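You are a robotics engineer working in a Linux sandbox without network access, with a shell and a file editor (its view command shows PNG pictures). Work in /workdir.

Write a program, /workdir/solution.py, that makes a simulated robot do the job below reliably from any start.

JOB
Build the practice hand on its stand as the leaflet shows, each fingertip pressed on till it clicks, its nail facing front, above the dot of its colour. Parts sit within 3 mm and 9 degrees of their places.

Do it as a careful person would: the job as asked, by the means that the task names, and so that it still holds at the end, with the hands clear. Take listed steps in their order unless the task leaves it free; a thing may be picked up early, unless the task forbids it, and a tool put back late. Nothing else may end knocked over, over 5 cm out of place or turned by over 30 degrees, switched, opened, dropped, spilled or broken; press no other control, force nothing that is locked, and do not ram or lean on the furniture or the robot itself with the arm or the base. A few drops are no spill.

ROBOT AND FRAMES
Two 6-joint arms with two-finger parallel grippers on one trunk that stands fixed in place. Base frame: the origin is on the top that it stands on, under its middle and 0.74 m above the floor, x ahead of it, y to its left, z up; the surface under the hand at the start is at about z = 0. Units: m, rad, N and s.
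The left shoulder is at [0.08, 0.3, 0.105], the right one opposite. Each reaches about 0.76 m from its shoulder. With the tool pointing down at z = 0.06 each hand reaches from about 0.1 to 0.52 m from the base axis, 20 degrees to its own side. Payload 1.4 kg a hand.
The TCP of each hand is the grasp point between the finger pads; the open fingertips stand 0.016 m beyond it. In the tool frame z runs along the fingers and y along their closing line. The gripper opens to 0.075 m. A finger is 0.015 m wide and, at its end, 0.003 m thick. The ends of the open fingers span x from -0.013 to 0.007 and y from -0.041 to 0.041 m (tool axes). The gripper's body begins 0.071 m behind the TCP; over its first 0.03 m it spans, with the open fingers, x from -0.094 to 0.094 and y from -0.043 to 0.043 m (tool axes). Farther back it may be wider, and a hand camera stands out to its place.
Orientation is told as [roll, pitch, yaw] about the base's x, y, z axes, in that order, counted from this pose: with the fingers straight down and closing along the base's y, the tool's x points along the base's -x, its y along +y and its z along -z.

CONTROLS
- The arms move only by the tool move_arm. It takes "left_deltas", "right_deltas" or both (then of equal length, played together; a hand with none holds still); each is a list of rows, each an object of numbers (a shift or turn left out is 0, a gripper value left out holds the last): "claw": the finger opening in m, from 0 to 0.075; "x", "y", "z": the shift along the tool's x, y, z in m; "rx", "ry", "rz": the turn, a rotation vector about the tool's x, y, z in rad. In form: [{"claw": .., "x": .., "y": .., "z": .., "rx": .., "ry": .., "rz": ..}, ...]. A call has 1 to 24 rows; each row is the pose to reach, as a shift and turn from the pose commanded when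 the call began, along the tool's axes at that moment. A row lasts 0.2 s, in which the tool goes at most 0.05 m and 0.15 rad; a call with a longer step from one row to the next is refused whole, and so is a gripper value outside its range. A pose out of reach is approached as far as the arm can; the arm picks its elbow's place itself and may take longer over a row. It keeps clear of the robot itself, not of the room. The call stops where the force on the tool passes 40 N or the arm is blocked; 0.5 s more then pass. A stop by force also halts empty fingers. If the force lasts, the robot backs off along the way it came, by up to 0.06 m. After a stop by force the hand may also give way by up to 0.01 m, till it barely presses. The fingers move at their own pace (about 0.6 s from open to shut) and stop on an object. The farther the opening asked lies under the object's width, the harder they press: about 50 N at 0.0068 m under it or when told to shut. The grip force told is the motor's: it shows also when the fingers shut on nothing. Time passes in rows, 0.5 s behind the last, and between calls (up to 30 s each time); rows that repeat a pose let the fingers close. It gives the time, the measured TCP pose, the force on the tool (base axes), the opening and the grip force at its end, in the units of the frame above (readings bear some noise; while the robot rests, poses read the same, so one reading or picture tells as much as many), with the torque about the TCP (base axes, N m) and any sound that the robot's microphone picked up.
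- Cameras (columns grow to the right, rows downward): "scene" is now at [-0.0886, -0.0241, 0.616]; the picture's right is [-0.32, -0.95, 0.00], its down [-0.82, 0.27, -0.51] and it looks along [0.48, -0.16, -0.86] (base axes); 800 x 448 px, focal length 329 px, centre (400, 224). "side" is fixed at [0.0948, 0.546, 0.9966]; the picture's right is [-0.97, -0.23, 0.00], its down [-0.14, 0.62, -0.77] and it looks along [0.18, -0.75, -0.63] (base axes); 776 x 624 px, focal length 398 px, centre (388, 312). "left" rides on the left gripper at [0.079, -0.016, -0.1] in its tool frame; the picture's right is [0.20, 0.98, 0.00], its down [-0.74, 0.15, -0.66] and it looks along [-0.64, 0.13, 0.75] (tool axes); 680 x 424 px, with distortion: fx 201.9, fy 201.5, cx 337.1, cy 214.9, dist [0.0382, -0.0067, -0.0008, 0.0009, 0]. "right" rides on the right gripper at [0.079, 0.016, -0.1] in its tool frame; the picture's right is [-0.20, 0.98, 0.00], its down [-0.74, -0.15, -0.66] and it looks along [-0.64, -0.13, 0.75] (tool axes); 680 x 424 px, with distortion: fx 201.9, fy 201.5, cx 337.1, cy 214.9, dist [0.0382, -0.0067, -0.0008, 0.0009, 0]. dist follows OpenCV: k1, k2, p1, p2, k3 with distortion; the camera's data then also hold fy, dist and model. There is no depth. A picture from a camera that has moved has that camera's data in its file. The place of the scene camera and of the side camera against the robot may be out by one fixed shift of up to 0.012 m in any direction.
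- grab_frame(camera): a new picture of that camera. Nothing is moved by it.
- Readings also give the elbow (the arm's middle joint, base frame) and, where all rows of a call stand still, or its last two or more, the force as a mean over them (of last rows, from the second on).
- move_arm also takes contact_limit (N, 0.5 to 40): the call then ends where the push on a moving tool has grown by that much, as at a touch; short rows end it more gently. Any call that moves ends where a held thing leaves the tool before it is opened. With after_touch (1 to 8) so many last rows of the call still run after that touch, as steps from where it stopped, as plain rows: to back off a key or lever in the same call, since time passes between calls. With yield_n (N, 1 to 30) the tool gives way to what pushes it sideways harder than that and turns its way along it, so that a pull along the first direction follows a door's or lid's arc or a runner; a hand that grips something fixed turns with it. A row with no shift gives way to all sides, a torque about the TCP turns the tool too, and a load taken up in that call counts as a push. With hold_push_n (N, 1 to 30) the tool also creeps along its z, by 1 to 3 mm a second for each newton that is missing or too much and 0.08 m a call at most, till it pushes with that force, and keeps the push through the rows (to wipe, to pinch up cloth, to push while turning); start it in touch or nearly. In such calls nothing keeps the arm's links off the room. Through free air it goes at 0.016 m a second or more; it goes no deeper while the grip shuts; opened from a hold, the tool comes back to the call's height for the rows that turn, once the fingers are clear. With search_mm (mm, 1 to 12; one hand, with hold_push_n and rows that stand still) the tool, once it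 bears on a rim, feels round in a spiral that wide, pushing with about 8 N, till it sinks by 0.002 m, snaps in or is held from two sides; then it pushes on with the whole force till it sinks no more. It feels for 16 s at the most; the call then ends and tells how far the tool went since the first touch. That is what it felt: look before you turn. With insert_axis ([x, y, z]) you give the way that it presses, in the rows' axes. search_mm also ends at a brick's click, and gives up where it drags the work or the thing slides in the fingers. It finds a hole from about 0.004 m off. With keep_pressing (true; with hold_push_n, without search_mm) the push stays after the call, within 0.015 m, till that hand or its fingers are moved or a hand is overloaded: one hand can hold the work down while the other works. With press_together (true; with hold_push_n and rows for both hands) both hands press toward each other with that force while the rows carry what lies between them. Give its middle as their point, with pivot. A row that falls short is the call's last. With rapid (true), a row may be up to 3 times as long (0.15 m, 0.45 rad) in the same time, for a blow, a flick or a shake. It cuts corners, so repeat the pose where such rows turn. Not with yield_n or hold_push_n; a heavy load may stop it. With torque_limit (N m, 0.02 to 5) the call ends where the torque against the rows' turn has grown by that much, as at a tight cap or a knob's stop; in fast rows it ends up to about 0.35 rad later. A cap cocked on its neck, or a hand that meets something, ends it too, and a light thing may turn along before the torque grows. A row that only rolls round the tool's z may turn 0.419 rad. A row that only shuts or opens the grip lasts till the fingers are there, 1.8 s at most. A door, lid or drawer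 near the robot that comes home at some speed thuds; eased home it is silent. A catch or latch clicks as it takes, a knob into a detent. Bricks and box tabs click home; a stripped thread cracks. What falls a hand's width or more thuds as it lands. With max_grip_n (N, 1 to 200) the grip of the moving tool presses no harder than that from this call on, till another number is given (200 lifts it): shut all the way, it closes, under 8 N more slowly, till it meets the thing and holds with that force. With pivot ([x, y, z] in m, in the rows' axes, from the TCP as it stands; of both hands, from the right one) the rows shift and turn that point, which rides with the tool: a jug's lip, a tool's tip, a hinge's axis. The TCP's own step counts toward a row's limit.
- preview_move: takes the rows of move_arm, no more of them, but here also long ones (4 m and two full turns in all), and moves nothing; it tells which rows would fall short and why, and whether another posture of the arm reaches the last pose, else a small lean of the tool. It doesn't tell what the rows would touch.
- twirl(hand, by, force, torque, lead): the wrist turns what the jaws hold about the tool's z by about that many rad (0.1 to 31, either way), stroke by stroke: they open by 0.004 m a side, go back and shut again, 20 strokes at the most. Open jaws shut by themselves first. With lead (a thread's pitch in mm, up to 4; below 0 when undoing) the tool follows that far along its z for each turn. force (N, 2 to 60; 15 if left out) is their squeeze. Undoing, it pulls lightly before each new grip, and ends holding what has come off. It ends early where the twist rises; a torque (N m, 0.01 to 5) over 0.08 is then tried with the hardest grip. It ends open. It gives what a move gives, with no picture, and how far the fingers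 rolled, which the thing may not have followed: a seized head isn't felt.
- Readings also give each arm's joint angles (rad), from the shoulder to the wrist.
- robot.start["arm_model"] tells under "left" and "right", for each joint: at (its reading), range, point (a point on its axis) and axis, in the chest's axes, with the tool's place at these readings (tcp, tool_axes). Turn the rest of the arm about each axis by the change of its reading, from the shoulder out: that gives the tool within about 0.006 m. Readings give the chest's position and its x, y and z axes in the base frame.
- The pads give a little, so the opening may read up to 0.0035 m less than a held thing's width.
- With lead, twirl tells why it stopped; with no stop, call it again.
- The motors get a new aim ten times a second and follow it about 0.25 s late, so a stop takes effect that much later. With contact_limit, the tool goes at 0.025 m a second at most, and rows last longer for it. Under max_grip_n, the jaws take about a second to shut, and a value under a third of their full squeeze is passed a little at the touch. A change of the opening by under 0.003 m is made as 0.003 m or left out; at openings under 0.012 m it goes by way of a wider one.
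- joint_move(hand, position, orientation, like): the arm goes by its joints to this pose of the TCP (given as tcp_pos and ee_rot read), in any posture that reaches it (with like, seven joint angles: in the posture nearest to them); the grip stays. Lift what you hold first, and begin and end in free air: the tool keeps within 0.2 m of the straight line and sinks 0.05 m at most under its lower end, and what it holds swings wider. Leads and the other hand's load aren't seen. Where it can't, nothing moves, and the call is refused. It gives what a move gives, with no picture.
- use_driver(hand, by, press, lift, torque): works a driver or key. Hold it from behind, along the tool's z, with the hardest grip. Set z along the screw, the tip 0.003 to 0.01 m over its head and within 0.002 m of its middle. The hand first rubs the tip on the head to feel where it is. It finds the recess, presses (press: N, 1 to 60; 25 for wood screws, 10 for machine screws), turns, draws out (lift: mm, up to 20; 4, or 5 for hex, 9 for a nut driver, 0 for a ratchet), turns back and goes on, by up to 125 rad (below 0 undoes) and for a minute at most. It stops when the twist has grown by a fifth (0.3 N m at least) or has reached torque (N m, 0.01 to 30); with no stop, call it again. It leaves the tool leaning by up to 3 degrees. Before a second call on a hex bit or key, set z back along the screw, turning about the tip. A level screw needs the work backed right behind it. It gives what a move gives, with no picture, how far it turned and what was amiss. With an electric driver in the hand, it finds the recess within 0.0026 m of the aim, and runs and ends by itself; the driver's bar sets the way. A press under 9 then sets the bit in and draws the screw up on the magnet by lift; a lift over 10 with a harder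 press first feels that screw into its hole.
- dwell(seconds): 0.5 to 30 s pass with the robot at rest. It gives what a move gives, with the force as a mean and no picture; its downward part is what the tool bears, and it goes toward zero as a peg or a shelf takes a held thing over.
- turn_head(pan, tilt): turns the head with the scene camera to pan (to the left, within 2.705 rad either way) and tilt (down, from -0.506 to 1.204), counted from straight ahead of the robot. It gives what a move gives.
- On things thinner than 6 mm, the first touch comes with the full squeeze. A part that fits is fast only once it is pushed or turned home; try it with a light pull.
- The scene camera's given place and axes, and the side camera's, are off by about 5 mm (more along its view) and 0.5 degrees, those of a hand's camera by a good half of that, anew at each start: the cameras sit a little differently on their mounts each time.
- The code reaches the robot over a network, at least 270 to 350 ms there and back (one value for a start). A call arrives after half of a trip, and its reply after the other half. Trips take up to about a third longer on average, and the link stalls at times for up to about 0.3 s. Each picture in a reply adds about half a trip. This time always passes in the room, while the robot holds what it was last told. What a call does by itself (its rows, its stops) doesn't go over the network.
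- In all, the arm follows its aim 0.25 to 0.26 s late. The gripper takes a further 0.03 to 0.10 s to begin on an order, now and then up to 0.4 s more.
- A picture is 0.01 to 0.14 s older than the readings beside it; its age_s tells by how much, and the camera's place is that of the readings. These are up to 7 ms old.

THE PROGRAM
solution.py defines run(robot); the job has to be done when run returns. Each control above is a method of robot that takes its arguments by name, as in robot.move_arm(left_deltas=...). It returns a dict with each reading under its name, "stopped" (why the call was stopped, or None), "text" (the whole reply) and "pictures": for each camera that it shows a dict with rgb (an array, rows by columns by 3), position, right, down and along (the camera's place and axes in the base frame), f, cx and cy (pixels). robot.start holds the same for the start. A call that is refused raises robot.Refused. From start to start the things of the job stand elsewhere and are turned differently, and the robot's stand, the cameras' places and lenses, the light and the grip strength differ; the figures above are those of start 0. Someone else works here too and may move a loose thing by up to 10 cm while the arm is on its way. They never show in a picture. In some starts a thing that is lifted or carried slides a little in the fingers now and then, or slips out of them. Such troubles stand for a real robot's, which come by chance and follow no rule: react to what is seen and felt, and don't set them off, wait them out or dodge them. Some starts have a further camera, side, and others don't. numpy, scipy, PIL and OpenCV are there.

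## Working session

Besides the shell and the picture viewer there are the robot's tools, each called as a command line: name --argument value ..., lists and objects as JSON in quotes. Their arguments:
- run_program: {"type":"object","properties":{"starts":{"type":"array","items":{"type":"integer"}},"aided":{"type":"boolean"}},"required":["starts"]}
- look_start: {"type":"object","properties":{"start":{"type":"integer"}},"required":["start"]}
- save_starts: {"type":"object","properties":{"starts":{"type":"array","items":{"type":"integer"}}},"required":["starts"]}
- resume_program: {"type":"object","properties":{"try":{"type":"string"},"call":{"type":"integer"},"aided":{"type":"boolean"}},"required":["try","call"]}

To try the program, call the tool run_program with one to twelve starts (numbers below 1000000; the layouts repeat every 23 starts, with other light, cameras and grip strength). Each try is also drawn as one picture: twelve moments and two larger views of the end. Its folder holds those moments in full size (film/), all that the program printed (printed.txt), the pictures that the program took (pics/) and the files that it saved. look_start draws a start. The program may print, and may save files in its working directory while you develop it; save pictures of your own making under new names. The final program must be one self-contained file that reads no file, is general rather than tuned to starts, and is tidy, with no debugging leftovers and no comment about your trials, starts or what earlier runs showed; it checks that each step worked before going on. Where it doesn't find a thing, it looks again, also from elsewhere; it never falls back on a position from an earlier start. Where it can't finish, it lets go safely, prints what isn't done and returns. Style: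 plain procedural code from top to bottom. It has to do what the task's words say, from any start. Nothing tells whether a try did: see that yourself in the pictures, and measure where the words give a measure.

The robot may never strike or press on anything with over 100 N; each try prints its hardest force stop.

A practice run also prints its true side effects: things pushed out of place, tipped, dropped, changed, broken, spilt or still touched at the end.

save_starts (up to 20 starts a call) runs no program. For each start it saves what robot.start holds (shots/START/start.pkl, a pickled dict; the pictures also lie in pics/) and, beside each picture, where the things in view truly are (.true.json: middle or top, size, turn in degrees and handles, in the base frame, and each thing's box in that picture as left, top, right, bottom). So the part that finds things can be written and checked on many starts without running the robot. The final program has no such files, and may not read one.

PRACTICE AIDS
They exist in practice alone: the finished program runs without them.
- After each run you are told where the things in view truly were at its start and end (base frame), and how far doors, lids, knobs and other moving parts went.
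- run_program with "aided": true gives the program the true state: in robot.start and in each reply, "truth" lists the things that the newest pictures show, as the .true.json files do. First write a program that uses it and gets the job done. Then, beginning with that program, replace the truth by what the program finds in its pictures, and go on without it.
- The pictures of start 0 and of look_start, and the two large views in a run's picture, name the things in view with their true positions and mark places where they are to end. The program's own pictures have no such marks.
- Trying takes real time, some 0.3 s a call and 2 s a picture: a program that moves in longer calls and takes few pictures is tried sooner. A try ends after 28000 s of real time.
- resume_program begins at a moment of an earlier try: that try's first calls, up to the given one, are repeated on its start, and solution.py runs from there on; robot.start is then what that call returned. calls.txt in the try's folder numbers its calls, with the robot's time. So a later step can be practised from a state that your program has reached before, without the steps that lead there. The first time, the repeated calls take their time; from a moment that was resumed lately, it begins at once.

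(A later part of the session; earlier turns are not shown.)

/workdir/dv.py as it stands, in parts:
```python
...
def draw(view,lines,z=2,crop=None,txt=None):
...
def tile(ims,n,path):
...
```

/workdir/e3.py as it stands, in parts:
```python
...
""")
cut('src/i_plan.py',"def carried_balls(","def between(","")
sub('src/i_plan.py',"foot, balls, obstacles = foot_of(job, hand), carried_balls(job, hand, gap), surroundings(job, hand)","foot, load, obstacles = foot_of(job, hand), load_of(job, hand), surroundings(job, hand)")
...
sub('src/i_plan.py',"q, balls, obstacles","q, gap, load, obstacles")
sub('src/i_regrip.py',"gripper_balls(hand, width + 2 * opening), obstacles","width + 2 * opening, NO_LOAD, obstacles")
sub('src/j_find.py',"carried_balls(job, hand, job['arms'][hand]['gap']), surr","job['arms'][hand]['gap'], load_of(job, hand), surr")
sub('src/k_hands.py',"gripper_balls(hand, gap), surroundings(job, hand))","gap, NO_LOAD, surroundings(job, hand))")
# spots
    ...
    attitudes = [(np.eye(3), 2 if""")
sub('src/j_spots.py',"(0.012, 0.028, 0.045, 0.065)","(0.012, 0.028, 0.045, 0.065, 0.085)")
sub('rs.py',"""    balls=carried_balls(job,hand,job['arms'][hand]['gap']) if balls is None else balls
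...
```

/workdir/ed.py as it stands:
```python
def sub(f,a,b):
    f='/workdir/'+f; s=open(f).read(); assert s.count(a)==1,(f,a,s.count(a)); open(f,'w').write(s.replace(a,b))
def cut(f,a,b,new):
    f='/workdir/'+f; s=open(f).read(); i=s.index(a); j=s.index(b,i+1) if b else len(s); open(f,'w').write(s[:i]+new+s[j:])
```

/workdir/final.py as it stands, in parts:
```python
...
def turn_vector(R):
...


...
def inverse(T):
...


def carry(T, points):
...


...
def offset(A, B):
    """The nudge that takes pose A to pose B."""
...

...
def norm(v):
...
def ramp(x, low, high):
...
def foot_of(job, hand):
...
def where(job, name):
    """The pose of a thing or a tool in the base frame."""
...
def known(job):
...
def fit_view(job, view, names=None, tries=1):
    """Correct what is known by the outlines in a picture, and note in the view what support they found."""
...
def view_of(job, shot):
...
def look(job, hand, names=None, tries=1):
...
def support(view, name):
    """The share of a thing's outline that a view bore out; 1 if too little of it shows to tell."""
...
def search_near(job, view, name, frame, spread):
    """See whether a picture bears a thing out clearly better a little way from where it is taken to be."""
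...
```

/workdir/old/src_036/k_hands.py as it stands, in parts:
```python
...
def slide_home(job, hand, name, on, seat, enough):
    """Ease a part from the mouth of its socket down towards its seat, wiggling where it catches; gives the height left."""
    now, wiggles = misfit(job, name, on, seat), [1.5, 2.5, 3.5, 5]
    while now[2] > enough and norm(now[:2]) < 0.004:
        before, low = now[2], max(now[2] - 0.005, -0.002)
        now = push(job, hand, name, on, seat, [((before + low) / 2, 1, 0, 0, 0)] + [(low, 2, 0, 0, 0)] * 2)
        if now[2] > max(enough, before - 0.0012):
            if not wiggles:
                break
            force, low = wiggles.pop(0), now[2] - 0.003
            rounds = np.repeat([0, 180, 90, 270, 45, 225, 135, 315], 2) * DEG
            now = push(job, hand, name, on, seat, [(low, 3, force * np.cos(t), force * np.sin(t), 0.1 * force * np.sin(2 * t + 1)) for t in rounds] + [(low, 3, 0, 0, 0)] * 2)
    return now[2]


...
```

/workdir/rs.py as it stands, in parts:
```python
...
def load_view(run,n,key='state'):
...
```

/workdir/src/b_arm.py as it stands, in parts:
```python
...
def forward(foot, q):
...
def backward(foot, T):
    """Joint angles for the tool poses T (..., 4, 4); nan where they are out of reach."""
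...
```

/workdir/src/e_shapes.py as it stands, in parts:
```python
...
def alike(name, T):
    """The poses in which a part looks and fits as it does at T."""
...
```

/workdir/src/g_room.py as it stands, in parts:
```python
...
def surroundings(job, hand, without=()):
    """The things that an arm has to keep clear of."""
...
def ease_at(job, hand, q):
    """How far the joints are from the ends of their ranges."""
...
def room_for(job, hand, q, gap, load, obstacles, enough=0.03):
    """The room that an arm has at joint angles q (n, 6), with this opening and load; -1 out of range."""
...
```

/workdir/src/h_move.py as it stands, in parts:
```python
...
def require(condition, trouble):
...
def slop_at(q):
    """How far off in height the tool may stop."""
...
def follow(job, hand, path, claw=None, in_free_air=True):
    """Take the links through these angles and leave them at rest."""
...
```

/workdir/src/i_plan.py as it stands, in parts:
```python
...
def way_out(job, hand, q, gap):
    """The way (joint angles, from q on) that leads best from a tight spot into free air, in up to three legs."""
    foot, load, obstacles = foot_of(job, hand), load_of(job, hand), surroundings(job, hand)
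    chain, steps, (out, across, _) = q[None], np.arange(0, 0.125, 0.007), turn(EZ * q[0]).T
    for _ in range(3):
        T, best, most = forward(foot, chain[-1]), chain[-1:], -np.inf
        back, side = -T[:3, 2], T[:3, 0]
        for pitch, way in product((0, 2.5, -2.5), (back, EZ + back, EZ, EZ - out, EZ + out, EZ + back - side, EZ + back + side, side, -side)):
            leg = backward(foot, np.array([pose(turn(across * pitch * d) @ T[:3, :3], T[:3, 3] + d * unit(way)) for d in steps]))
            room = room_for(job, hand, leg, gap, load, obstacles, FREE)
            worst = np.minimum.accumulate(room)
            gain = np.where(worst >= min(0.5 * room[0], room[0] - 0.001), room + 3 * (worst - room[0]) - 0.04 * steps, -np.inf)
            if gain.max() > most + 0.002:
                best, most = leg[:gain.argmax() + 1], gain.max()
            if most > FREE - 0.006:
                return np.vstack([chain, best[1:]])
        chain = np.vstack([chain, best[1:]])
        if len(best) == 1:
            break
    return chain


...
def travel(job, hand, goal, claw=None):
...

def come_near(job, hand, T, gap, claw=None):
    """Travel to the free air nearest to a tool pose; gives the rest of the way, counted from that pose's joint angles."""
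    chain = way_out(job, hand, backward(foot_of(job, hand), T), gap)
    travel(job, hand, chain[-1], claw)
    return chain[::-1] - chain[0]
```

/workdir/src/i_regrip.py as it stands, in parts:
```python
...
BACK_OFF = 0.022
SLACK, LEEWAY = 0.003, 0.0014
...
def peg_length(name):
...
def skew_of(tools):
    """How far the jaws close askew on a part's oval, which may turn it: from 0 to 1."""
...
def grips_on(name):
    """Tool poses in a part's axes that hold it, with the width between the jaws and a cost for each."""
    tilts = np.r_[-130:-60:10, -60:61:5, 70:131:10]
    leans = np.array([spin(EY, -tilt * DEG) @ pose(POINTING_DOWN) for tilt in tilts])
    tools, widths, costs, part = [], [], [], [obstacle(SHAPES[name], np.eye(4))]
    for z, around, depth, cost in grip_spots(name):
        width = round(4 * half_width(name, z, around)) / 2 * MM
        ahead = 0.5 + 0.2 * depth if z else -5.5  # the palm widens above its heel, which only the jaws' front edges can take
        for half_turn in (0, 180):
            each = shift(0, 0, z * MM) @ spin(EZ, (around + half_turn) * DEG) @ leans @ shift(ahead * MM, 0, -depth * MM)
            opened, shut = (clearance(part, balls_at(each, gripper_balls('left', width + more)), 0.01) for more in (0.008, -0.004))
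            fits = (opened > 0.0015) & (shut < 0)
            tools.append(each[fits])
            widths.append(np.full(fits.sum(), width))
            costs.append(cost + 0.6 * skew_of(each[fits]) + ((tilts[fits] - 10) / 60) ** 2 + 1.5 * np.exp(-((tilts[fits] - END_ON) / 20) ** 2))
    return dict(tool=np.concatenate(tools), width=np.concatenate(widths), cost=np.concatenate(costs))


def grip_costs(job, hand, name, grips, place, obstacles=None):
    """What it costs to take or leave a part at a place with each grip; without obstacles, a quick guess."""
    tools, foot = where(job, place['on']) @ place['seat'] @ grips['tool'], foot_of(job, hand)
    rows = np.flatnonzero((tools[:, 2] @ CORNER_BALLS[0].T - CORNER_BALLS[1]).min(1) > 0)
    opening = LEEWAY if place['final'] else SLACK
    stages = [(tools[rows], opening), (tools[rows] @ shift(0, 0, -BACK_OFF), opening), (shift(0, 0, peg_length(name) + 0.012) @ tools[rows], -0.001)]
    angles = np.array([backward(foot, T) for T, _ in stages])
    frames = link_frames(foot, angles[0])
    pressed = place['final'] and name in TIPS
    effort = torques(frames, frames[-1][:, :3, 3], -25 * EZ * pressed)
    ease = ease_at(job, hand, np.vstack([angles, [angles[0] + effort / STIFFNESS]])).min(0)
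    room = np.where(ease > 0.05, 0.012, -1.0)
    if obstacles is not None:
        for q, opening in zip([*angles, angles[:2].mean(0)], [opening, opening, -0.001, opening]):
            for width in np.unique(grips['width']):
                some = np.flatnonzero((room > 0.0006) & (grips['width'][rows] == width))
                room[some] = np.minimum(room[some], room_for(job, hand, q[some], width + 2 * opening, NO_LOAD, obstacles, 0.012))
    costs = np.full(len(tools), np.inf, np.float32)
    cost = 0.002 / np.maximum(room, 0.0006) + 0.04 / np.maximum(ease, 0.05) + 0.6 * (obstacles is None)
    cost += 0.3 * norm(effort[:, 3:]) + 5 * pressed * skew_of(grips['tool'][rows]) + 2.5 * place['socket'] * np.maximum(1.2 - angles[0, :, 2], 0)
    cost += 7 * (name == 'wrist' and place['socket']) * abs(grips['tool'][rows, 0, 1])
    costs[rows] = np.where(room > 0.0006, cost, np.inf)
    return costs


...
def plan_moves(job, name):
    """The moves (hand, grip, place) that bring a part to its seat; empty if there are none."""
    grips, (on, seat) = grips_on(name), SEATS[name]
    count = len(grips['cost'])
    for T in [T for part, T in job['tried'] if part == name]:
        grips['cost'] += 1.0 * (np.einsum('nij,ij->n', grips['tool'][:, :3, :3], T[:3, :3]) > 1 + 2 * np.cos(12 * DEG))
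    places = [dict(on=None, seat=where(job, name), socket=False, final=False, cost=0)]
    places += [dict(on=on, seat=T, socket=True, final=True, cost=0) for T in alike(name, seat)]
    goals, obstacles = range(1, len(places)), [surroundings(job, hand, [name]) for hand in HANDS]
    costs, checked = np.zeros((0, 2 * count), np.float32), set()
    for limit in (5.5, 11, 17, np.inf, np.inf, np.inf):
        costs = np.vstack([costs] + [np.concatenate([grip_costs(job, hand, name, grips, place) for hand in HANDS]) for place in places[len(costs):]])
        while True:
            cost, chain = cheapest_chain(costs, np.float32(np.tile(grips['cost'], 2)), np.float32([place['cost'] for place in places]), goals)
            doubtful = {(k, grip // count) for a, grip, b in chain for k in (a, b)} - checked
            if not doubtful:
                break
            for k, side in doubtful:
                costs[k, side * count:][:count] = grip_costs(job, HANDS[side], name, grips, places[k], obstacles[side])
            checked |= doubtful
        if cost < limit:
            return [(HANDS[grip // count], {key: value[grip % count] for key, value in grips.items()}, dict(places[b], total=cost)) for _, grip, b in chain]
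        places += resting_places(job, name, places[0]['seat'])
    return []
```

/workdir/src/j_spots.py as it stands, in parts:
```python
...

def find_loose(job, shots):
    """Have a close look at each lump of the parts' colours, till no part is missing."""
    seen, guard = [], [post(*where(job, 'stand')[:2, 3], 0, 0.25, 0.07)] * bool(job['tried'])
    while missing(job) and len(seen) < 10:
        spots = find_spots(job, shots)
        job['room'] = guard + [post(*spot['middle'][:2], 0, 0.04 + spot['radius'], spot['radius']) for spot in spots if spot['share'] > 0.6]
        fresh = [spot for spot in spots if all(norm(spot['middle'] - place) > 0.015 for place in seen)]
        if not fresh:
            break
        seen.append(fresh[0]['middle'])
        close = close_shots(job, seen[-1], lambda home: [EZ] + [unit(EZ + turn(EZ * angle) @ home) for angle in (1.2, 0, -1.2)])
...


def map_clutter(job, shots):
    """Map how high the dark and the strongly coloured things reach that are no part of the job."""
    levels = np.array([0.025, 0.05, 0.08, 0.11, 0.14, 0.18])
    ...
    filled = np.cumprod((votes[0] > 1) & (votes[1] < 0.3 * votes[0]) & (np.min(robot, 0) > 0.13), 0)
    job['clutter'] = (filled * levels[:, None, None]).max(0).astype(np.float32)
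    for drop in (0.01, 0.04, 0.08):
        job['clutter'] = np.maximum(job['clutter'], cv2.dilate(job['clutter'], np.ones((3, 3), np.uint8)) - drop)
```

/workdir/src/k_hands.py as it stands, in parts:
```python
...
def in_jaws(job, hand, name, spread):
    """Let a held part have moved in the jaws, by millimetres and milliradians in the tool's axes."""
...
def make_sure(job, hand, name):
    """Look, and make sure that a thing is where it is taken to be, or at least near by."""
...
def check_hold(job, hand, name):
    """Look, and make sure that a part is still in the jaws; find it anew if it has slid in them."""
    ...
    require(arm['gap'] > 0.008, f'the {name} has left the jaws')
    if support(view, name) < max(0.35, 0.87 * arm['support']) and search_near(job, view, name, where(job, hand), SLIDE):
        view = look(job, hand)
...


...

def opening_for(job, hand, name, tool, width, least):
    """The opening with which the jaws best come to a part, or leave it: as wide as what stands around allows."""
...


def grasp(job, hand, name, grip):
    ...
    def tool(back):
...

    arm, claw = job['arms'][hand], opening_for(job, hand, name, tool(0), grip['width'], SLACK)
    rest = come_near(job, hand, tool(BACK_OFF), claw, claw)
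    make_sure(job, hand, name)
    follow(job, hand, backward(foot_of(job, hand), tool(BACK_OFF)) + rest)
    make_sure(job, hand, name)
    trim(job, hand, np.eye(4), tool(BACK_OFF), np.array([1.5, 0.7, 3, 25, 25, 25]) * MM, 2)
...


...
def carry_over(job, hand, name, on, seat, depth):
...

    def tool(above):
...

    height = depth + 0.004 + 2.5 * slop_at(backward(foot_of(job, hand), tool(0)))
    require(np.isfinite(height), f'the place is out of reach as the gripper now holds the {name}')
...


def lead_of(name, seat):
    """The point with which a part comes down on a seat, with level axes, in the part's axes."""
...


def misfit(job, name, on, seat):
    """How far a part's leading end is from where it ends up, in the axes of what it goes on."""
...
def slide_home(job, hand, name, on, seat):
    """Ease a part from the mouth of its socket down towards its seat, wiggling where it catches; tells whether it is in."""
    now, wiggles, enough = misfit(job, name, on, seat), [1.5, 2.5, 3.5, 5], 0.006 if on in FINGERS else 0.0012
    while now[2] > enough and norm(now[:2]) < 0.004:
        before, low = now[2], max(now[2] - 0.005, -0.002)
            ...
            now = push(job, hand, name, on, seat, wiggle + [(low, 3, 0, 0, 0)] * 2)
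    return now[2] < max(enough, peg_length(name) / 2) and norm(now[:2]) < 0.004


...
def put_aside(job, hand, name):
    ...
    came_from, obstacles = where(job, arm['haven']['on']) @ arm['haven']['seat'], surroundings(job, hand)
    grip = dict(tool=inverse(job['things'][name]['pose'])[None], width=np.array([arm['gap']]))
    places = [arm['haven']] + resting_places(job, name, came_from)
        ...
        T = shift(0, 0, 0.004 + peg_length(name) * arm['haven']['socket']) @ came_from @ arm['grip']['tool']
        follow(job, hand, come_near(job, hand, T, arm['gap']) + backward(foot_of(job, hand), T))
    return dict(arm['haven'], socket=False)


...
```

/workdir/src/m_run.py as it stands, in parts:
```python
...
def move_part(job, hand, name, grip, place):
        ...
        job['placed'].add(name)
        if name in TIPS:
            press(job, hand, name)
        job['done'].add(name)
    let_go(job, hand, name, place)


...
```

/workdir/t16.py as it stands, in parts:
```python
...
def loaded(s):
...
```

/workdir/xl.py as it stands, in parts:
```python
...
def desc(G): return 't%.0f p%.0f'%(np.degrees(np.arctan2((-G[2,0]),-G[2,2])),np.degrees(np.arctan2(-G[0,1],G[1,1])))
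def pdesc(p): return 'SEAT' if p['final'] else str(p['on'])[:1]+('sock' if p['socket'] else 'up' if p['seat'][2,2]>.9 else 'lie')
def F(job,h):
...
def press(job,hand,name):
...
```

View /workdir/v/a.jpg

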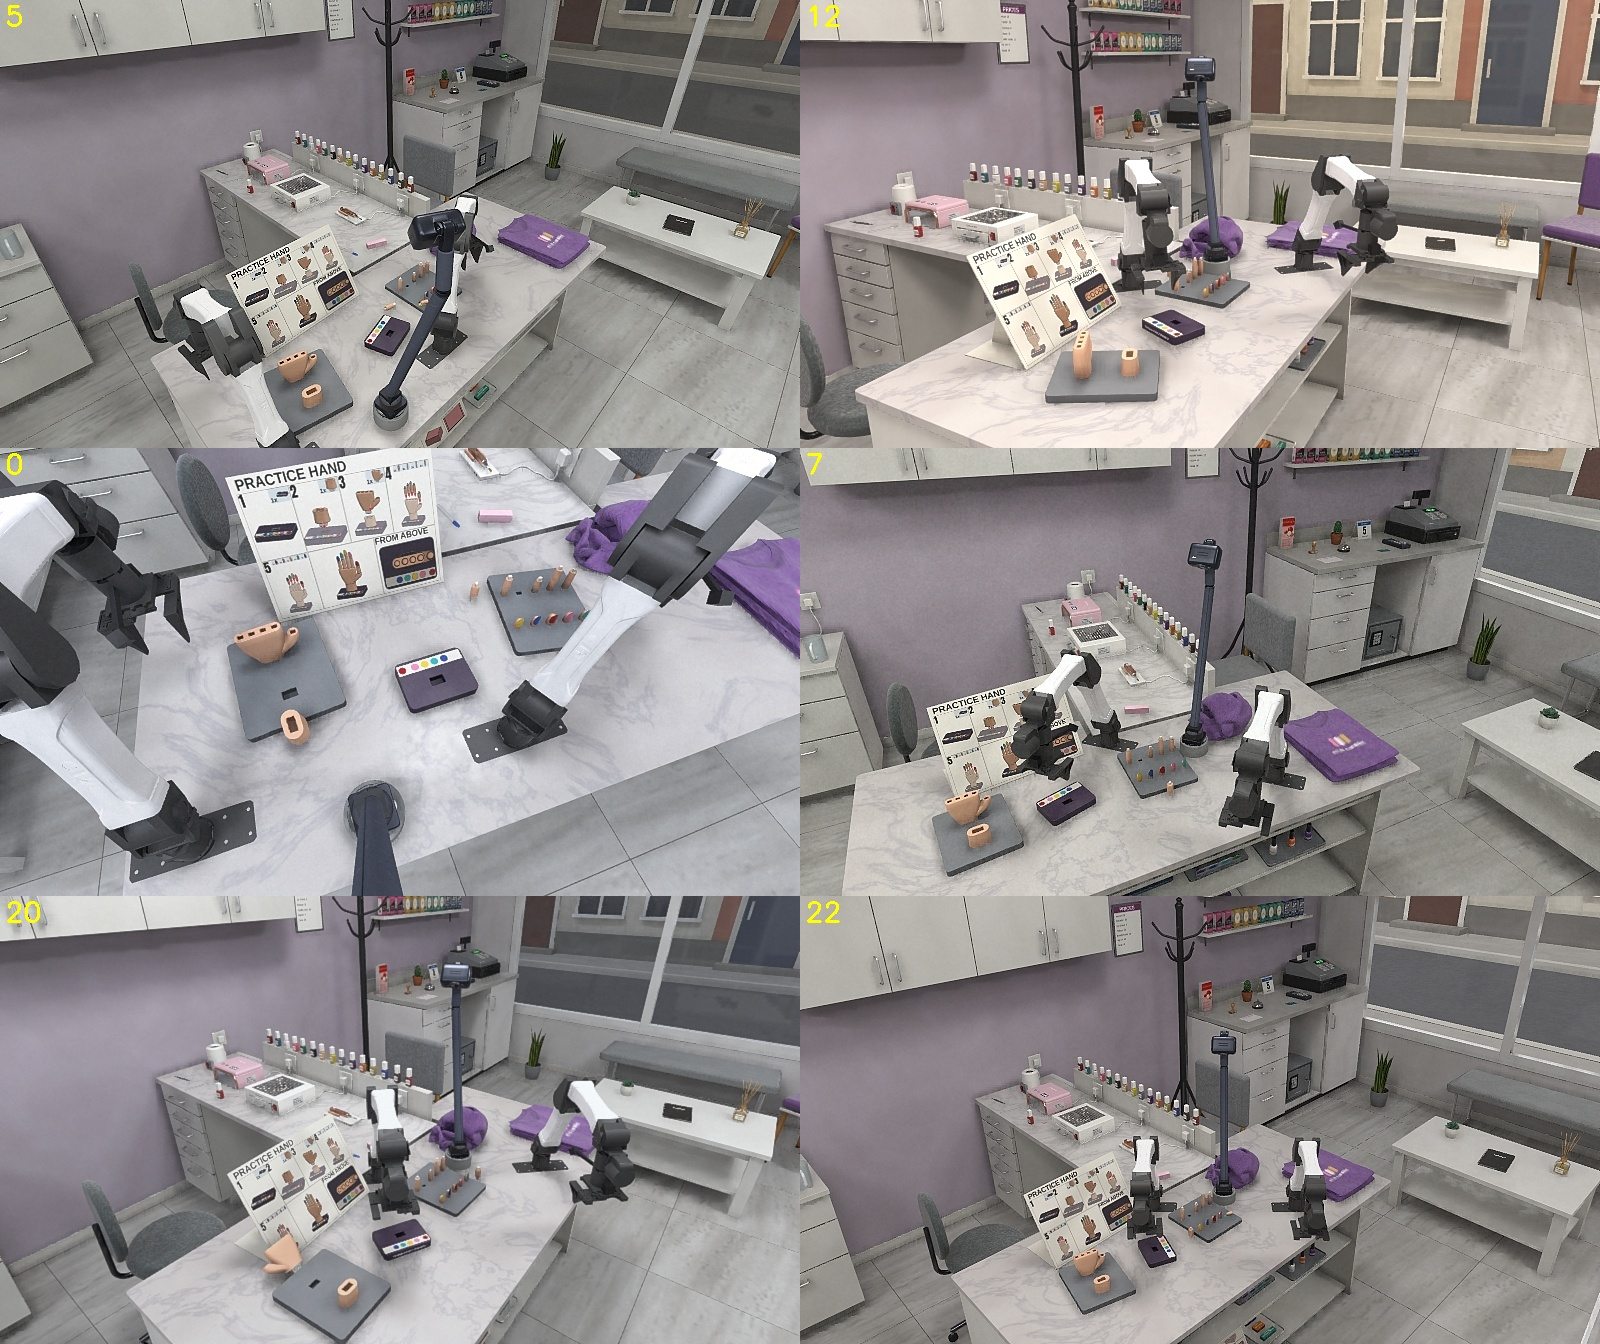

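```bash
cd /workdir; export OMP_NUM_THREADS=1 OPENBLAS_NUM_THREADS=1; cp -r src old/src_044; cat > e1.py <<'E'
from ed import *
# height floor outside the work area
sub('src/j_spots.py','''    """Map how high the dark and the strongly coloured things reach that are no part of the job."""''',
'''    """Map how high the things reach that are no part of the job; pale ones do not show, and may stand anywhere outside the work area."""''')
sub('src/j_spots.py','''    job['clutter'] = (filled * levels[:, None, None]).max(0).astype(np.float32)
''','''    work = [carry(where(job, name), SHAPES[name]['hull']) for name in known(job) if name != 'leaflet'] + [foot[:3, 3] for foot in FOOT.values()]
    sides = ConvexHull(np.vstack(work)[:, :2]).equations
    outside = (grid[0, ..., :2] @ sides[:, :2].T + sides[:, 2]).max(-1)
    job['clutter'] = np.maximum((filled * levels[:, None, None]).max(0), 0.1 * ramp(outside, 0.11, 0.2)).astype(np.float32)
''')
sub('src/m_run.py','''    find_loose(job, shots)
''','''    find_loose(job, shots)
    map_clutter(job, shots)
''')
# approach
cut('src/i_plan.py','def come_near(',None,'''def come_near(job, hand, aim, gap, check=None, claw=None):
    """Travel to the free air nearest to a tool pose, have a look there, and go the rest of the way; aim gives the pose as it is now known."""
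    for _ in range(3):
        T = aim()
        chain = way_out(job, hand, backward(foot_of(job, hand), T), gap)
        travel(job, hand, chain[-1], claw)
        if check:
            check()
        if norm(offset(T, aim()) * [1, 1, 1, 0.1, 0.1, 0.1]) < 0.015:
            break
    foot = foot_of(job, hand)
    rest = backward(foot, aim() @ inverse(T) @ forward(foot, chain[::-1]))
    within = ease_at(job, hand, rest) > 0
    require(within[-1], 'a pose is out of reach')
    follow(job, hand, rest[within])
''')
sub('src/i_plan.py','''    chain, steps, (out, across, _) = q[None]''','''    require(np.isfinite(q).all(), 'a pose is out of reach')
    chain, steps, (out, across, _) = q[None]''')
sub('src/k_hands.py','''    rest = come_near(job, hand, tool(BACK_OFF), claw, claw)
    make_sure(job, hand, name)
    follow(job, hand, backward(foot_of(job, hand), tool(BACK_OFF)) + rest)
''','''    come_near(job, hand, lambda: tool(BACK_OFF), claw, lambda: make_sure(job, hand, name), claw)
''')
cut('src/k_hands.py','''    height = depth + 0.004 + 2.5 * slop_at(backward''','def lead_of(','''    def check():
        in_jaws(job, hand, name, (0.2, 0.1, 0.2, 4, 6, 4))
        if on is not None:
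            make_sure(job, hand, on)
        check_hold(job, hand, name)
        room = room_for(job, hand, backward(foot_of(job, hand), tool(0)[None]), gap, NO_LOAD, surroundings(job, hand))
        require(room > -0.0015, f'there is no room for the gripper as it now holds the {name}')

    height = depth + 0.004 + 2.5 * slop_at(backward(foot_of(job, hand), tool(0)))
    require(np.isfinite(height), f'the place is out of reach as the gripper now holds the {name}')
    come_near(job, hand, lambda: tool(height), gap, check)


''')
sub('src/k_hands.py','''        follow(job, hand, come_near(job, hand, T, arm['gap']) + backward(foot_of(job, hand), T))
''','''        come_near(job, hand, lambda: T, arm['gap'])
''')
# check_hold
cut('src/k_hands.py','''    if support(view, name) < max(0.35, 0.87''','def opening_for(','''    for share, spread in (0.87, SLIDE), *[(0.6, FAR_SLIDE), (0.75, SLIDE)] * 3:
        if support(view, name) < max(0.35 * (share > 0.8), share * arm['support']) and search_near(job, view, name, where(job, hand), spread):
            view = look(job, hand)
    arm['support'] = max(support(view, name), 0.85 * arm['support'])


SLIDE, FAR_SLIDE = np.array([(4, 0.1, 4, 8, 70, 8), (8, 0.1, 8, 8, 350, 8)]) * MM


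''')
# tips that are on their studs
sub('src/k_hands.py','''    now, wiggles, enough = misfit(job, name, on, seat), [1.5, 2.5, 3.5, 5], 0.006 if on in FINGERS else 0.0012
    while now[2] > enough and norm(now[:2]) < 0.004:''','''    now, wiggles = misfit(job, name, on, seat), [1.5, 2.5, 3.5, 5]
    enough, astray = (0.006, 0.008) if on in FINGERS else (0.0012, 0.004)
    while now[2] > enough and norm(now[:2]) < 0.004:''')
sub('src/k_hands.py','''    return now[2] < max(enough, peg_length(name) / 2) and norm(now[:2]) < 0.004''','''    return now[2] < max(enough, peg_length(name) / 2) and norm(now[:2]) < astray''')
# costs
sub('src/i_regrip.py','''    cost += 0.3 * norm(effort[:, 3:]) + 5 * pressed * skew_of(grips['tool'][rows]) + 2.5 * place['socket'] * np.maximum(1.2 - angles[0, :, 2], 0)
    cost += 7 * (name == 'wrist' and place['socket']) * abs(grips['tool'][rows, 0, 1])
''','''    stretch = np.maximum(1.05 - angles[..., 2].min(0), 0)
    cost += 0.3 * norm(effort[:, 3:]) + 15 * stretch ** 2 + pressed * (5 * skew_of(held) + 8 * ramp(held[:, 2, 2], -0.5, 0))
    if place['socket']:
        mouth = (inverse(MOUNT[hand]) @ np.linalg.inv(held) @ [0, 0, -peg_length(name) - 0.025, 1]).T
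        cost += 25 * stretch ** 2 + 2.5 * np.maximum(1.2 - angles[0, :, 2], 0) + 15 * ramp(-mouth[1] / mouth[2], 0.85, 1.1)
        cost += 7 * (name == 'wrist') * abs(held[:, 0, 1]) + np.where(grips['firm'][rows], 0, np.inf)
''')
sub('src/i_regrip.py','''    opening = LEEWAY if place['final'] else SLACK
''','''    held, opening = grips['tool'][rows], LEEWAY if place['final'] else SLACK
''')
sub('src/i_regrip.py','''    tools, widths, costs, part = [], [], [], [obstacle''','''    tools, widths, costs, firm, part = [], [], [], [], [obstacle''')
sub('src/i_regrip.py','''            widths.append(np.full(fits.sum(), width))
''','''            widths.append(np.full(fits.sum(), width))
            firm.append(np.full(fits.sum(), z != 0))
''')
sub('src/i_regrip.py','''cost=np.concatenate(costs))''','''cost=np.concatenate(costs), firm=np.concatenate(firm))''')
sub('src/i_regrip.py','''with the width between the jaws and a cost for each."""''','''with the width between the jaws, a cost, and whether it is firm enough for a socket."""''')
sub('src/k_hands.py','''width=np.array([arm['gap']]))''','''width=np.array([arm['gap']]), firm=np.array([arm['grip']['firm']]))''')
E
python3 e1.py; cat dv.py; cat > t46.py <<'E'
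exec(open('/workdir/t16.py').read().split("if __name__")[0])
for s in eval(sys.argv[1]):
    job,shots=pickle.load(open(f'st/{s}b.pkl','rb')); j2=loaded(s); j2['arms']=job['arms']; map_clutter(j2,shots); job['clutter']=j2['clutter']; pickle.dump((job,shots),open(f'st/{s}b.pkl','wb'))
E
(python3 t46.py 'range(0,23,2)' & python3 t46.py 'range(1,23,2)'; wait); (timeout 500 python3 t16.py 'range(0,23,2)' > v/p0.txt 2>&1 & timeout 500 python3 t16.py 'range(1,23,2)' > v/p1.txt 2>&1; wait); cat v/p0.txt v/p1.txt | sed 's/ SEAT//; s/ [0-9]*s$//' | tr -d '\n' | sed 's/\([0-9.]\)\([0-9]\+\)   /\1\2   /g; s/   /; /g' | fold -w 4000 | head -c 100; echo; cat v/p0.txt v/p1.txt | sed 's/ SEAT//; s/ [0-9]*s$//; s/ finger//; s/ tip//' | awk '/^[0-9]/{printf "\n#%s",$0;next}{sub(/^ +/,"");printf " %s;",$0}'
```

```text
"dev loader: execs src pieces + drawing helpers"
import glob,pickle,sys,time,json,os
for _f in sorted(glob.glob('/workdir/src/*.py')): exec(compile(open(_f).read(),_f,'exec'))
np.set_printoptions(precision=3,suppress=True,linewidth=220)
def draw(view,lines,z=2,crop=None,txt=None):
    im=(np.clip(view['rgb'][:,:,::-1]*.85,0,1)**.8*255).astype(np.uint8)
    x0=y0=0
    if crop is not None:
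        x0,y0,w,h=[int(c) for c in crop]; x0=int(np.clip(x0,0,im.shape[1]-w)); y0=int(np.clip(y0,0,im.shape[0]-h)); im=im[y0:y0+h,x0:x0+w]
    im=cv2.resize(im,None,fx=z,fy=z,interpolation=cv2.INTER_CUBIC)
    for l in (lines.values() if isinstance(lines,dict) else lines):
        for i,uv in enumerate(l['uv']):
            c=(0,220,0) if 'weight' not in l or l['weight'][i]>.2 else (0,0,255)
            p=((uv-[x0,y0]+0.5)*z-0.5)
            if z>=2.5: cv2.circle(im,(int(p[0]*16),int(p[1]*16)),12,c,-1,cv2.LINE_AA,4)
            else: cv2.circle(im,(int(round(p[0])),int(round(p[1]))),0,c,-1)
    if txt is not None: cv2.putText(im,str(txt),(5,20),0,0.55,(0,0,255),2)
    return im
def tile(ims,n,path):
    ims=list(ims)
    while len(ims)%n: ims.append(ims[0]*0)
    cv2.imwrite(path,np.vstack([np.hstack(ims[i:i+n]) for i in range(0,len(ims),n)]))
TN={'hand stand':'stand','practice little finger':'little finger','practice finger':'finger','practice long finger':'long finger','practice thumb':'thumb','wrist piece':'wrist','palm piece':'palm','finger holder':'finger holder','palm holder':'palm holder',**{c+' fingertip':c+' tip' for c in('red','pink','yellow','teal','blue')}}
def true_poses(things):
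    "upright things only are right"
    out={}
    for t in things:
        n=TN.get(t['name'])
        if 'leaflet' in t['name']: out['leaflet']=pose(turn(EZ*t['yaw']*DEG),[*t['centre'][:2],.024])@shift(.123,-.0444,0)
        if n is None: continue
        c=np.array(t['centre']); R=turn(EZ*t['yaw']*DEG)
        z=PLATES[n]*MM if n in PLATES else t['foot_top_z'][0]+(0 if n in TIPS else .016 if n=='wrist' else .02 if n=='palm' else .014)
        T=pose(R,[c[0],c[1],z])
        if n=='palm': T=T@shift(-0.0126,0,0)
        if n=='finger': out.setdefault('_f',[]).append(T)
        elif t['tilt']<12: out[n]=T
    if 'finger holder' in out:
        for T in out.get('_f',[]): out['index finger' if (inverse(out['finger holder'])@T)[0,3]>0 else 'ring finger']=T
    out.pop('_f',0)
    return out
def seed_truth(job,things,spread=1.):
    TP=true_poses(things)
    for n in PLATES:
        if n in TP: put(job,n,None,TP[n],doubt(spread,spread/2,0.05,0.1))
    for n,T in TP.items():
        if n in PLATES: continue
        on,S=STORES[n]
        if on not in TP: continue
        if norm((TP[on]@S)[:3,3]-T[:3,3])<.004: put(job,n,on,S,doubt(.4,1.5,.7,.2))
        else: put(job,n,None,T,doubt(1.5,3,5 if n=='wrist' else 1,1))
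0; palm: L t-15 p-0 psock > L t40 p180 6.2; blue tip: R t-0 p-0 Nup > L t50 p180 6.5; teal tip: R t1

#0 palm: L t-15 p-0 psock > L t40 p180 6.2; blue: R t-0 p-0 Nup > L t50 p180 6.5; teal: R t10 p-0 Nup > L t50 p180 6.1; pink: R t10 p-0 Nup > L t45 p180 5.9; yellow: R t5 p-0 Nup > L t50 p180 6.7;
#2 ;
#4 wrist (loose 94): R t-60 p-90 Nup > R t20 p-0 6.3; yellow (loose 91): R t55 p-75 Nup > R t35 p-0 9.5;
#6 palm: L t-10 p-0 psock > L t45 p180 5.4; blue: R t5 p-0 Nup > L t55 p180 9.1; teal: R t5 p-0 Nup > L t55 p180 8.0; pink (loose 91): R t-80 p90 Nlie > L t60 p-90 14.4; yellow: R t10 p-0 Nup > L t55 p180 8.1;
#8 palm (loose 92): R t-80 p90 wlie > L t-0 p180 wlie > L t45 p180 15.3; yellow: R t-5 p-90 Nup > R t25 p-90 5.8;
#10 wrist: R t20 p180 5.0; blue: R t15 p-0 Nup > L t45 p-90 6.6; teal: R t10 p-0 Nup > L t45 p-90 6.8; pink (loose 91): R t55 p-75 Nup > R t25 p-0 9.0; yellow: R t-0 p90 Nup > L t50 p-90 6.6;
#12 palm: R t45 p180 Nup > R t15 p-0 9.1; thumb (loose 0): L t30 p150 fsock > R t25 p-0 6.3; yellow: R t35 p-0 3.2;
#14 palm (loose 0): R t35 p-0 Nup > R t-0 p180 9.1; red: R t-25 p-0 3.9; blue: R t-25 p-0 5.2; teal (loose 91): L t90 p-105 Nlie > R t55 p-90 Nup > R t45 p180 16.9; pink: R t5 p-0 Nup > R t25 p90 5.9; yellow: R t-0 p180 Nup > R t30 p90 5.9;
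#16 wrist (loose 94): R t130 p90 Nlie > R t60 p90 Nup > R t5 p-0 14.5; teal: R t5 p-90 Nup > R t30 p180 5.2; pink: R t25 p-165 5.2;
#18 palm: R t55 p180 Nup > R t5 p-0 9.1; red (loose 88): L t90 p-105 Nlie > R t50 p-105 Nup > R t25 p-0 13.5;
#20 palm (loose 49): R t-50 p100 wlie > L t60 p-0 Nup > R t20 p180 22.5; red: R t40 p-90 3.3;
#22 teal (loose 92): L t90 p-105 Nlie > R t55 p-90 Nup > R t25 p180 16.4; pink: R t5 p-90 Nup > R t25 p180 5.1;
#1 thumb (loose 88): R t80 p105 Nlie > R t45 p105 fsock > R t25 p180 13.1; teal: R t-0 p-0 Nup > R t25 p90 5.8; pink: R t-0 p90 Nup > R t30 p90 5.9;
#3 palm: L t5 p-0 psock > R t40 p-0 4.6; thumb (loose 88): R t55 p-135 Nlie > L t45 p-150 8.8; teal (loose 92): R t55 p-90 Nup > R t40 p-0 7.9; yellow (loose 92): R t55 p-90 Nup > R t40 p-0 8.1;
#5 thumb (loose 90): R t55 p-135 Nlie > L t55 p-135 8.6; blue: R t5 p-0 Nup > R t25 p-90 6.1; teal: R t5 p-0 Nup > L t50 p180 7.0; pink (loose 92): R t70 p-90 Nlie > R t55 p-90 10.1; yellow (loose 92): R t60 p-90 4.5;
#7 palm: R t40 p180 Nup > R t-40 p100 Nup > R t30 p-0 22.8;
#9 wrist (loose 95): R t-55 p90 Nup > R t15 p-0 7.7;
#11 red: R t30 p90 5.8; teal (loose 92): R t-100 p90 Nlie > L t60 p-90 12.5; pink: R t-0 p-0 Nup > R t35 p-0 5.3; yellow: R t45 p90 3.2;
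#13 palm: L t-0 p-0 psock > R t40 p-0 4.8; thumb (loose 89): R t55 p-165 Nup > R t20 p180 8.9; blue: R t45 p-0 3.0; teal: R t40 p-0 3.1; yellow (loose 89): R t55 p-75 Nup > R t40 p-0 11.0;
#15 wrist (loose 7): R t55 p90 Nup > R t30 p-0 4.7; palm: R t30 p180 Nup > R t5 p-0 9.3; blue: R t25 p15 5.4; yellow: R t5 p-90 Nup > R t40 p-0 6.1;
#17 thumb (loose 89): L t-80 p-105 Nlie > R t55 p75 Nup > R t25 p-0 16.7; blue (loose 82): R t-90 p105 Nlie > R t50 p-90 15.2; teal: R t25 p-165 5.6; pink: R t45 p-90 3.7; yellow (loose 92): R t70 p-90 7.3;
#19 red: R t5 p-0 Nup > L t45 p180 5.7; blue: R t5 p-0 Nup > R t25 p-90 5.9; teal: R t5 p-0 Nup > R t40 p-90 6.6; pink: R t5 p-0 Nup > R t40 p-90 6.8; yellow: R t5 p-0 Nup > R t50 p-90 6.6;
#21 thumb (loose 0): R t-45 p-150 5.6; teal: L t5 p180 Nup > R t25 p180 5.2; pink: R t-0 p-90 Nup > R t30 p180 5.3;
```

```bash
cd /workdir; export OMP_NUM_THREADS=1 OPENBLAS_NUM_THREADS=1; grep -n "def expected_place" -A48 src/j_plates.py; grep -n "final" src/*.py | cut -c1-170
```

```text
148:def expected_place(job, name):
149-    """Where a part should be: what it rides on, its pose there and the spread of that."""
150-    if name not in job['placed']:
151-        return *STORES[name], IN_SOCKET
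152-    on, seat = SEATS[name]
153-    return (on, seat, IN_SOCKET) if name in job['done'] else (on, seat @ shift(0, 0, 0.004), doubt(0.5, 2, height=2))
154-
155-
156-def filling(view, placed, k):
157-    """At how many points only placed shape k would show its colours in a view, and at how many they do show."""
158-    shape, T = placed[k]
159-    points = carry(T, np.vstack([shape['centre'] + (shape['coloured'] - shape['centre']) * t for t in (0.3, 0.6, 0.9)]))
160-    uv = pixels(view, points)
161-    uv = uv[(points[:, 2] > 0.02) & in_picture(view, uv, 4)]
162-    _, colour, owner = cast_all(placed, rays_at(view, uv))
163-    telling = (owner == k) & (colour != STEEL) & (colour != cast_all(placed[:k] + placed[k + 1:], rays_at(view, uv))[1])
164-    shown = sum((sample(view['like'][c], uv[telling & (colour == c)]) > 0.3).sum() for c in np.unique(colour[telling]))
165-    return np.array([telling.sum(), shown]) * 100 / len(points)
166-
167-
168-def check_things(job, shots, names):
169-    """Forget those of these things that the pictures do not bear out."""
170-    fit_all(job, shots)
171-    order, counts = known(job), 0
172-    for view in revisit(job, shots):
173-        placed = scene_in_camera(job, view['hand'])
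174-        counts = counts + np.array([(filling if name in job['placed'] else backing)(view, placed, order.index(name)) for name in names])
175-    for name, (count, shown) in zip(names, counts):
176-        gone = shown + 4 < 0.3 * count if name in job['placed'] else shown < 0.25 * (count + 10)
177-        if gone or job['things'][name]['on'] not in (None, *known(job)):
178-            forget(job, name)
src/f_track.py:275:    finally:
src/i_regrip.py:65:    held, opening = grips['tool'][rows], LEEWAY if place['final'] else SLACK
src/i_regrip.py:69:    pressed = place['final'] and name in TIPS
src/i_regrip.py:147:    return [dict(place, final=False) for place in places]
src/i_regrip.py:171:    places = [dict(on=None, seat=where(job, name), socket=False, final=False, cost=0)]
src/i_regrip.py:172:    places += [dict(on=on, seat=T, socket=True, final=True, cost=0) for T in alike(name, seat)]
src/k_hands.py:61:               haven=dict(on=thing['on'], seat=thing['pose'], socket=thing['on'] is not None, final=False, cost=0))
src/k_hands.py:219:        put(job, name, *(expected_place(job, name) if place['final'] else (place['on'], place['seat'], IN_SOCKET)))
src/k_hands.py:226:    back_away(job, hand, opening_for(job, hand, name, where(job, hand), arm['gap'] + 0.0008, LEEWAY if place['final'] else SLACK))
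src/k_hands.py:251:    if arm['gap'] > 0.008 and not place['final']:
src/m_run.py:65:    if place['final']:
```

```bash
cd /workdir; export OMP_NUM_THREADS=1 OPENBLAS_NUM_THREADS=1; cat > e2.py <<'E'
from ed import *
sub('src/i_regrip.py',"""    pressed = place['final'] and name in TIPS
""","""    pressed = place.get('pressed', False)
""")
sub('src/i_regrip.py',"""socket=True, final=True, cost=0) for T in alike(name, seat)]
    goals, obstacles = range(1, len(places)), [surroundings(job, hand, [name]) for hand in HANDS]
""","""socket=True, final=True, pressed=name in TIPS, cost=0) for T in alike(name, seat)]
    goals, obstacles = range(1, len(places)), [surroundings(job, hand, [name]) for hand in HANDS]
    if name in TIPS and name not in job['placed']:
        places.append(dict(places[1], pressed=False, cost=2.5))
""")
sub('src/i_regrip.py',"""    for limit in (5.5, 11, 17, np.inf, np.inf, np.inf):""","""    for limit in [np.inf] if name in job['placed'] else [5.5, 10, 11, 13, 17, np.inf, np.inf, np.inf]:""")
sub('src/i_regrip.py','''"""The moves (hand, grip, place) that bring a part to its seat; empty if there are none."""''','''"""The moves (hand, grip, place) that bring a part to its seat; empty if there are none. A tip may be left on its stud, to be pressed on with another grip."""''')
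sub('src/m_run.py',"""        if name in TIPS:
            press(job, hand, name)
        job['done'].add(name)
""","""        if place['pressed']:
            press(job, hand, name)
        if place['pressed'] or name not in TIPS:
            job['done'].add(name)
""")
sub('t16.py',"def pdesc(p): return 'SEAT' if","def pdesc(p): return 'stud' if p['final'] and p['cost'] else 'SEAT' if")
sub('xl.py',"def pdesc(p): return 'SEAT' if","def pdesc(p): return 'stud' if p['final'] and p['cost'] else 'SEAT' if")
E
python3 e2.py; cat > p16.sh <<'E'
export OMP_NUM_THREADS=1 OPENBLAS_NUM_THREADS=1
(timeout 570 python3 t16.py "${1:-range(0,23,2)}" > v/p0.txt 2>&1 & timeout 570 python3 t16.py "${2:-range(1,23,2)}" > v/p1.txt 2>&1; wait); cat v/p0.txt v/p1.txt | sed 's/ SEAT//; s/ finger//; s/ tip//' | awk '/^[0-9]/{printf "\n#%s",$0;next}{sub(/^ +/,"");sub(/ [0-9]+s$/,"");printf " %s;",$0}'
E
bash p16.sh
```

```text
#0 35s palm: L t-15 p-0 psock > L t40 p180 6.2; blue: R t-0 p-0 Nup > L t50 p180 6.5; teal: R t10 p-0 Nup > L t50 p180 6.1; pink: R t10 p-0 Nup > L t45 p180 5.9; yellow: R t5 p-0 Nup > L t50 p180 6.7;
#2 14s ;
#4 19s wrist (loose 94): R t-60 p-90 Nup > R t20 p-0 6.3; yellow (loose 91): R t55 p-75 Nup > R t35 p-0 9.5;
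#6 76s palm: L t-10 p-0 psock > L t45 p180 5.4; blue: R t5 p-0 Nup > L t55 p180 9.1; teal: R t5 p-0 Nup > L t55 p180 8.0; pink (loose 91): R t-80 p90 Nlie > L t60 p-90 14.4; yellow: R t10 p-0 Nup > L t55 p180 8.1;
#8 22s palm (loose 92): R t-90 p90 wlie > L t45 p180 11.9; yellow: R t-5 p-90 Nup > R t25 p-90 5.8;
#10 23s wrist: R t20 p180 5.0; blue: R t15 p-0 Nup > L t45 p-90 6.6; teal: R t10 p-0 Nup > L t45 p-90 6.8; pink (loose 91): R t55 p-75 Nup > R t25 p-0 9.0; yellow: R t-0 p90 Nup > L t50 p-90 6.6;
#12 17s palm: R t45 p180 Nup > R t15 p-0 9.1; thumb (loose 0): L t30 p150 fsock > R t25 p-0 6.3; yellow: R t35 p-0 3.2;
#14 82s palm (loose 0): R t35 p-0 Nup > R t-0 p180 9.1; red: R t-25 p-0 3.9; blue: R t-25 p-0 5.2; teal (loose 91): L t90 p-105 Nlie > R t55 p-90 Nup > R t45 p180 16.9; pink: R t-0 p-0 Nup > R t25 p90 5.9; yellow: R t-0 p-0 Nup > R t35 p90 5.9;
#16 23s wrist (loose 94): R t130 p90 Nlie > R t60 p90 Nup > R t5 p-0 14.5; teal: R t5 p-90 Nup > R t30 p180 5.2; pink: R t25 p-165 5.2;
#18 17s palm: R t55 p180 Nup > R t5 p-0 9.1; red (loose 88): L t100 p-90 stud > R t25 p-0 9.8;
#20 20s palm (loose 49): R t-50 p100 Nup > R t15 p-0 19.2; red: R t40 p-90 3.3;
#22 50s teal (loose 92): L t90 p-105 Nlie > R t55 p-90 Nup > R t25 p180 16.4; pink: R t5 p-90 Nup > R t25 p180 5.1;
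#1 56s thumb (loose 88): R t80 p105 Nlie > R t45 p105 fsock > R t25 p180 13.1; teal: R t-0 p-0 Nup > R t25 p90 5.8; pink: R t-0 p90 Nup > R t30 p90 5.9;
#3 23s palm: L t5 p-0 psock > R t40 p-0 4.6; thumb (loose 88): R t55 p-135 Nlie > L t45 p-150 8.8; teal (loose 92): R t55 p-90 Nup > R t40 p-0 7.9; yellow (loose 92): R t55 p-90 Nup > R t40 p-0 8.1;
#5 31s thumb (loose 90): R t55 p-135 Nlie > L t55 p-135 8.6; blue: R t5 p-0 Nup > R t25 p-90 6.1; teal: R t5 p-0 Nup > L t50 p180 7.0; pink (loose 92): R t70 p-90 Nlie > R t50 p-90 10.1; yellow (loose 92): R t60 p-90 4.5;
#7 19s palm: R t40 p180 Nup > L t5 p-0 Nup > R t25 p-0 15.0;
#9 25s wrist (loose 95): R t-55 p90 Nup > R t15 p-0 7.7;
#11 24s red: R t30 p90 5.8; teal (loose 92): R t-100 p90 Nlie > L t60 p-90 12.5; pink: R t-0 p-0 Nup > R t35 p-0 5.3; yellow: R t45 p90 3.2;
#13 22s palm: L t-0 p-0 psock > R t40 p-0 4.8; thumb (loose 89): R t55 p-165 Nup > R t20 p180 8.9; blue: R t45 p-0 3.0; teal: R t40 p-0 3.1; yellow (loose 89): R t55 p-75 Nup > R t40 p-0 11.0;
#15 19s wrist (loose 7): R t55 p90 Nup > R t30 p-0 4.7; palm: R t30 p180 Nup > R t5 p-0 9.3; blue: R t25 p15 5.4; yellow: R t5 p-90 Nup > R t40 p-0 6.1;
#17 103s thumb (loose 89): L t-80 p-105 Nlie > R t55 p75 Nup > R t25 p-0 16.7; blue (loose 82): R t-90 p105 Nlie > R t50 p-90 15.2; teal: R t25 p-165 5.6; pink: R t45 p-90 3.7; yellow (loose 92): R t70 p-90 7.3;
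#19 23s red: R t5 p-0 Nup > L t45 p180 5.7; blue: R t5 p-0 Nup > R t25 p-90 5.9; teal: R t5 p-0 Nup > R t40 p-90 6.6; pink: R t5 p-0 Nup > R t40 p-90 6.8; yellow: R t5 p-0 Nup > R t50 p-90 6.6;
#21 23s thumb (loose 0): R t-45 p-150 5.6; teal: L t5 p180 Nup > R t25 p180 5.2; pink: R t-0 p-90 Nup > R t30 p180 5.3;
```

```bash
cd /workdir; export OMP_NUM_THREADS=1 OPENBLAS_NUM_THREADS=1; grep -n "PLAN palm R t15" -A26 runs/044_start5/log.txt | sed 's/leae.*pal /pal /' | cut -c1-170
```

```text
31:PLAN palm R t15 p180 SEAT 1.5 cpu 52 call 121
32-  look 13 grasp? pal 76 
33-  look 14 grasp? pal 74 
34-    trim 1 0.1 -0.6 -0.9 -10.3 -5.6 3.8
35-  look 15 grasp pal 64 
36-    trim 3 0.9 0.0 -1.3 -9.3 4.9 0.7
37-  look 16 grasp pal 68 | -0.0 0.2 0.3 0.7 -1.7 3.1 ERR 0.5 0.4 0.5 tilt 0/0 yaw 0
38-   grasped F -1 -2 0 gap 31.5 of 31.5
39-  look 17 lift? pal 65 | 0.1 0.1 -0.0 2.7 -2.7 0.9 ERR 0.5 -1.3 0.8 tilt 1/1 yaw 1
40-  look 18 carry_over? pal 10 thu 53 | 0.0 -0.0 -0.0 -0.0 -0.0 -0.0 ERR -13.1 6.4 49.9 tilt 6/27 yaw 8
41-  look 19 carry_over? pal 9 thu 54 | 0.0 -0.0 0.0 0.0 0.0 -0.0 ERR -13.1 6.4 49.9 tilt 6/27 yaw 8
42-   search palm False
43-   search palm True
44-  look 20 carry_over? pal 22 thu 55 ind 68 | -0.0 -0.1 -0.0 0.3 0.5 -3.2 ERR -10.8 3.3 24.7 tilt 10/27 yaw 6
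45-  look 21 land pal 18 thu 54 | 0.0 -0.0 -0.0 0.8 -0.8 0.2 ERR -14.0 3.8 22.7 tilt 4/19 yaw 5
46-    trim 4 -1.3 -21.2 2.5 -62.7 10.4 -8.3
47-  look 22 land pal 12 thu 33 | 0.0 0.0 0.0 0.0 0.0 -0.0 ERR -15.0 3.5 22.5 tilt 5/18 yaw 5
48-    trim 4 1.1 -22.4 2.0 -54.3 6.3 -1.8
49-TROUBLE RuntimeError('the palm is not held level over its place') work:105>build:81>move_part:82>move_part:63>bring:201>insert:190>land:130 cpu 55 call 154
50-  look 23 lift? pal 20 thu 51 | 0.4 0.1 0.0 3.2 -3.7 -12.1 ERR -14.6 1.8 22.4 tilt 2/17 yaw 4
51-   search palm False
52-  look 24 carry_over? pal 17 yelw 52 | -0.0 -0.0 -0.1 -0.3 0.7 -2.2 ERR 9.7 12.4 23.0 tilt 1/17 yaw 2
53-   search palm True
54-  look 25 carry_over? pal 31 yelw 56 | 0.1 0.3 -0.3 3.0 3.4 -10.0 ERR 5.9 8.5 8.4 tilt 8/17 yaw -0
55-  look 26 land pal 33 | -0.3 0.2 0.1 1.6 3.3 -3.6 ERR 6.1 5.9 7.3 tilt 2/11 yaw 1
56-    trim 1 0.0 0.2 -1.2 -21.3 13.0 13.9
57-  look 27 land pal 33 | -0.1 0.1 0.2 1.1 1.6 -2.3 ERR 7.0 8.6 6.9 tilt 0/10 yaw 0
```

```bash
cd /workdir; export OMP_NUM_THREADS=1 OPENBLAS_NUM_THREADS=1; cat > t47.py <<'E'
exec(open('/workdir/rs.py').read())
ims=[]
for seed in range(4):
    job,h,sh=load_view('044_start5',19,'pre'); job['random']=np.random.default_rng(seed); t0=time.time()
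    def look(job,hand,names=None,tries=1):
        v=view_of(job,sh); fit_view(job,v,names,tries); print('%.2f'%support(v,'palm'),end=' '); return v
    T0=job['things']['palm']['pose']; job['arms'][h]['support']=.65
    check_hold(job,h,'palm'); v=look(job,h); T=job['things']['palm']['pose']
    D=T@inverse(T0); print('|',(D[:3,3]*1e3).round(1),(turn_vector(D[:3,:3])/DEG).round(1),'%.0fs'%(time.time()-t0))
    ims.append(draw(v,v['lines'],1))
tile(ims,2,'v/a.jpg')
E
python3 t47.py
```

```text
0.09 0.20 0.76 0.76 | [28.   0.7 41.3] [  1.5 -29.4   4. ] 4s
0.09 0.20 0.37 0.37 | [17.3  0.4 42.6] [ 0.1 11.8  2.8] 6s
0.09 0.09 | [-0.  0. -0.] [-0.  0. -0.] 5s
0.09 0.21 0.21 | [ 8.7  0.3 22. ] [  0.2 -12.1   0.8] 6s
```

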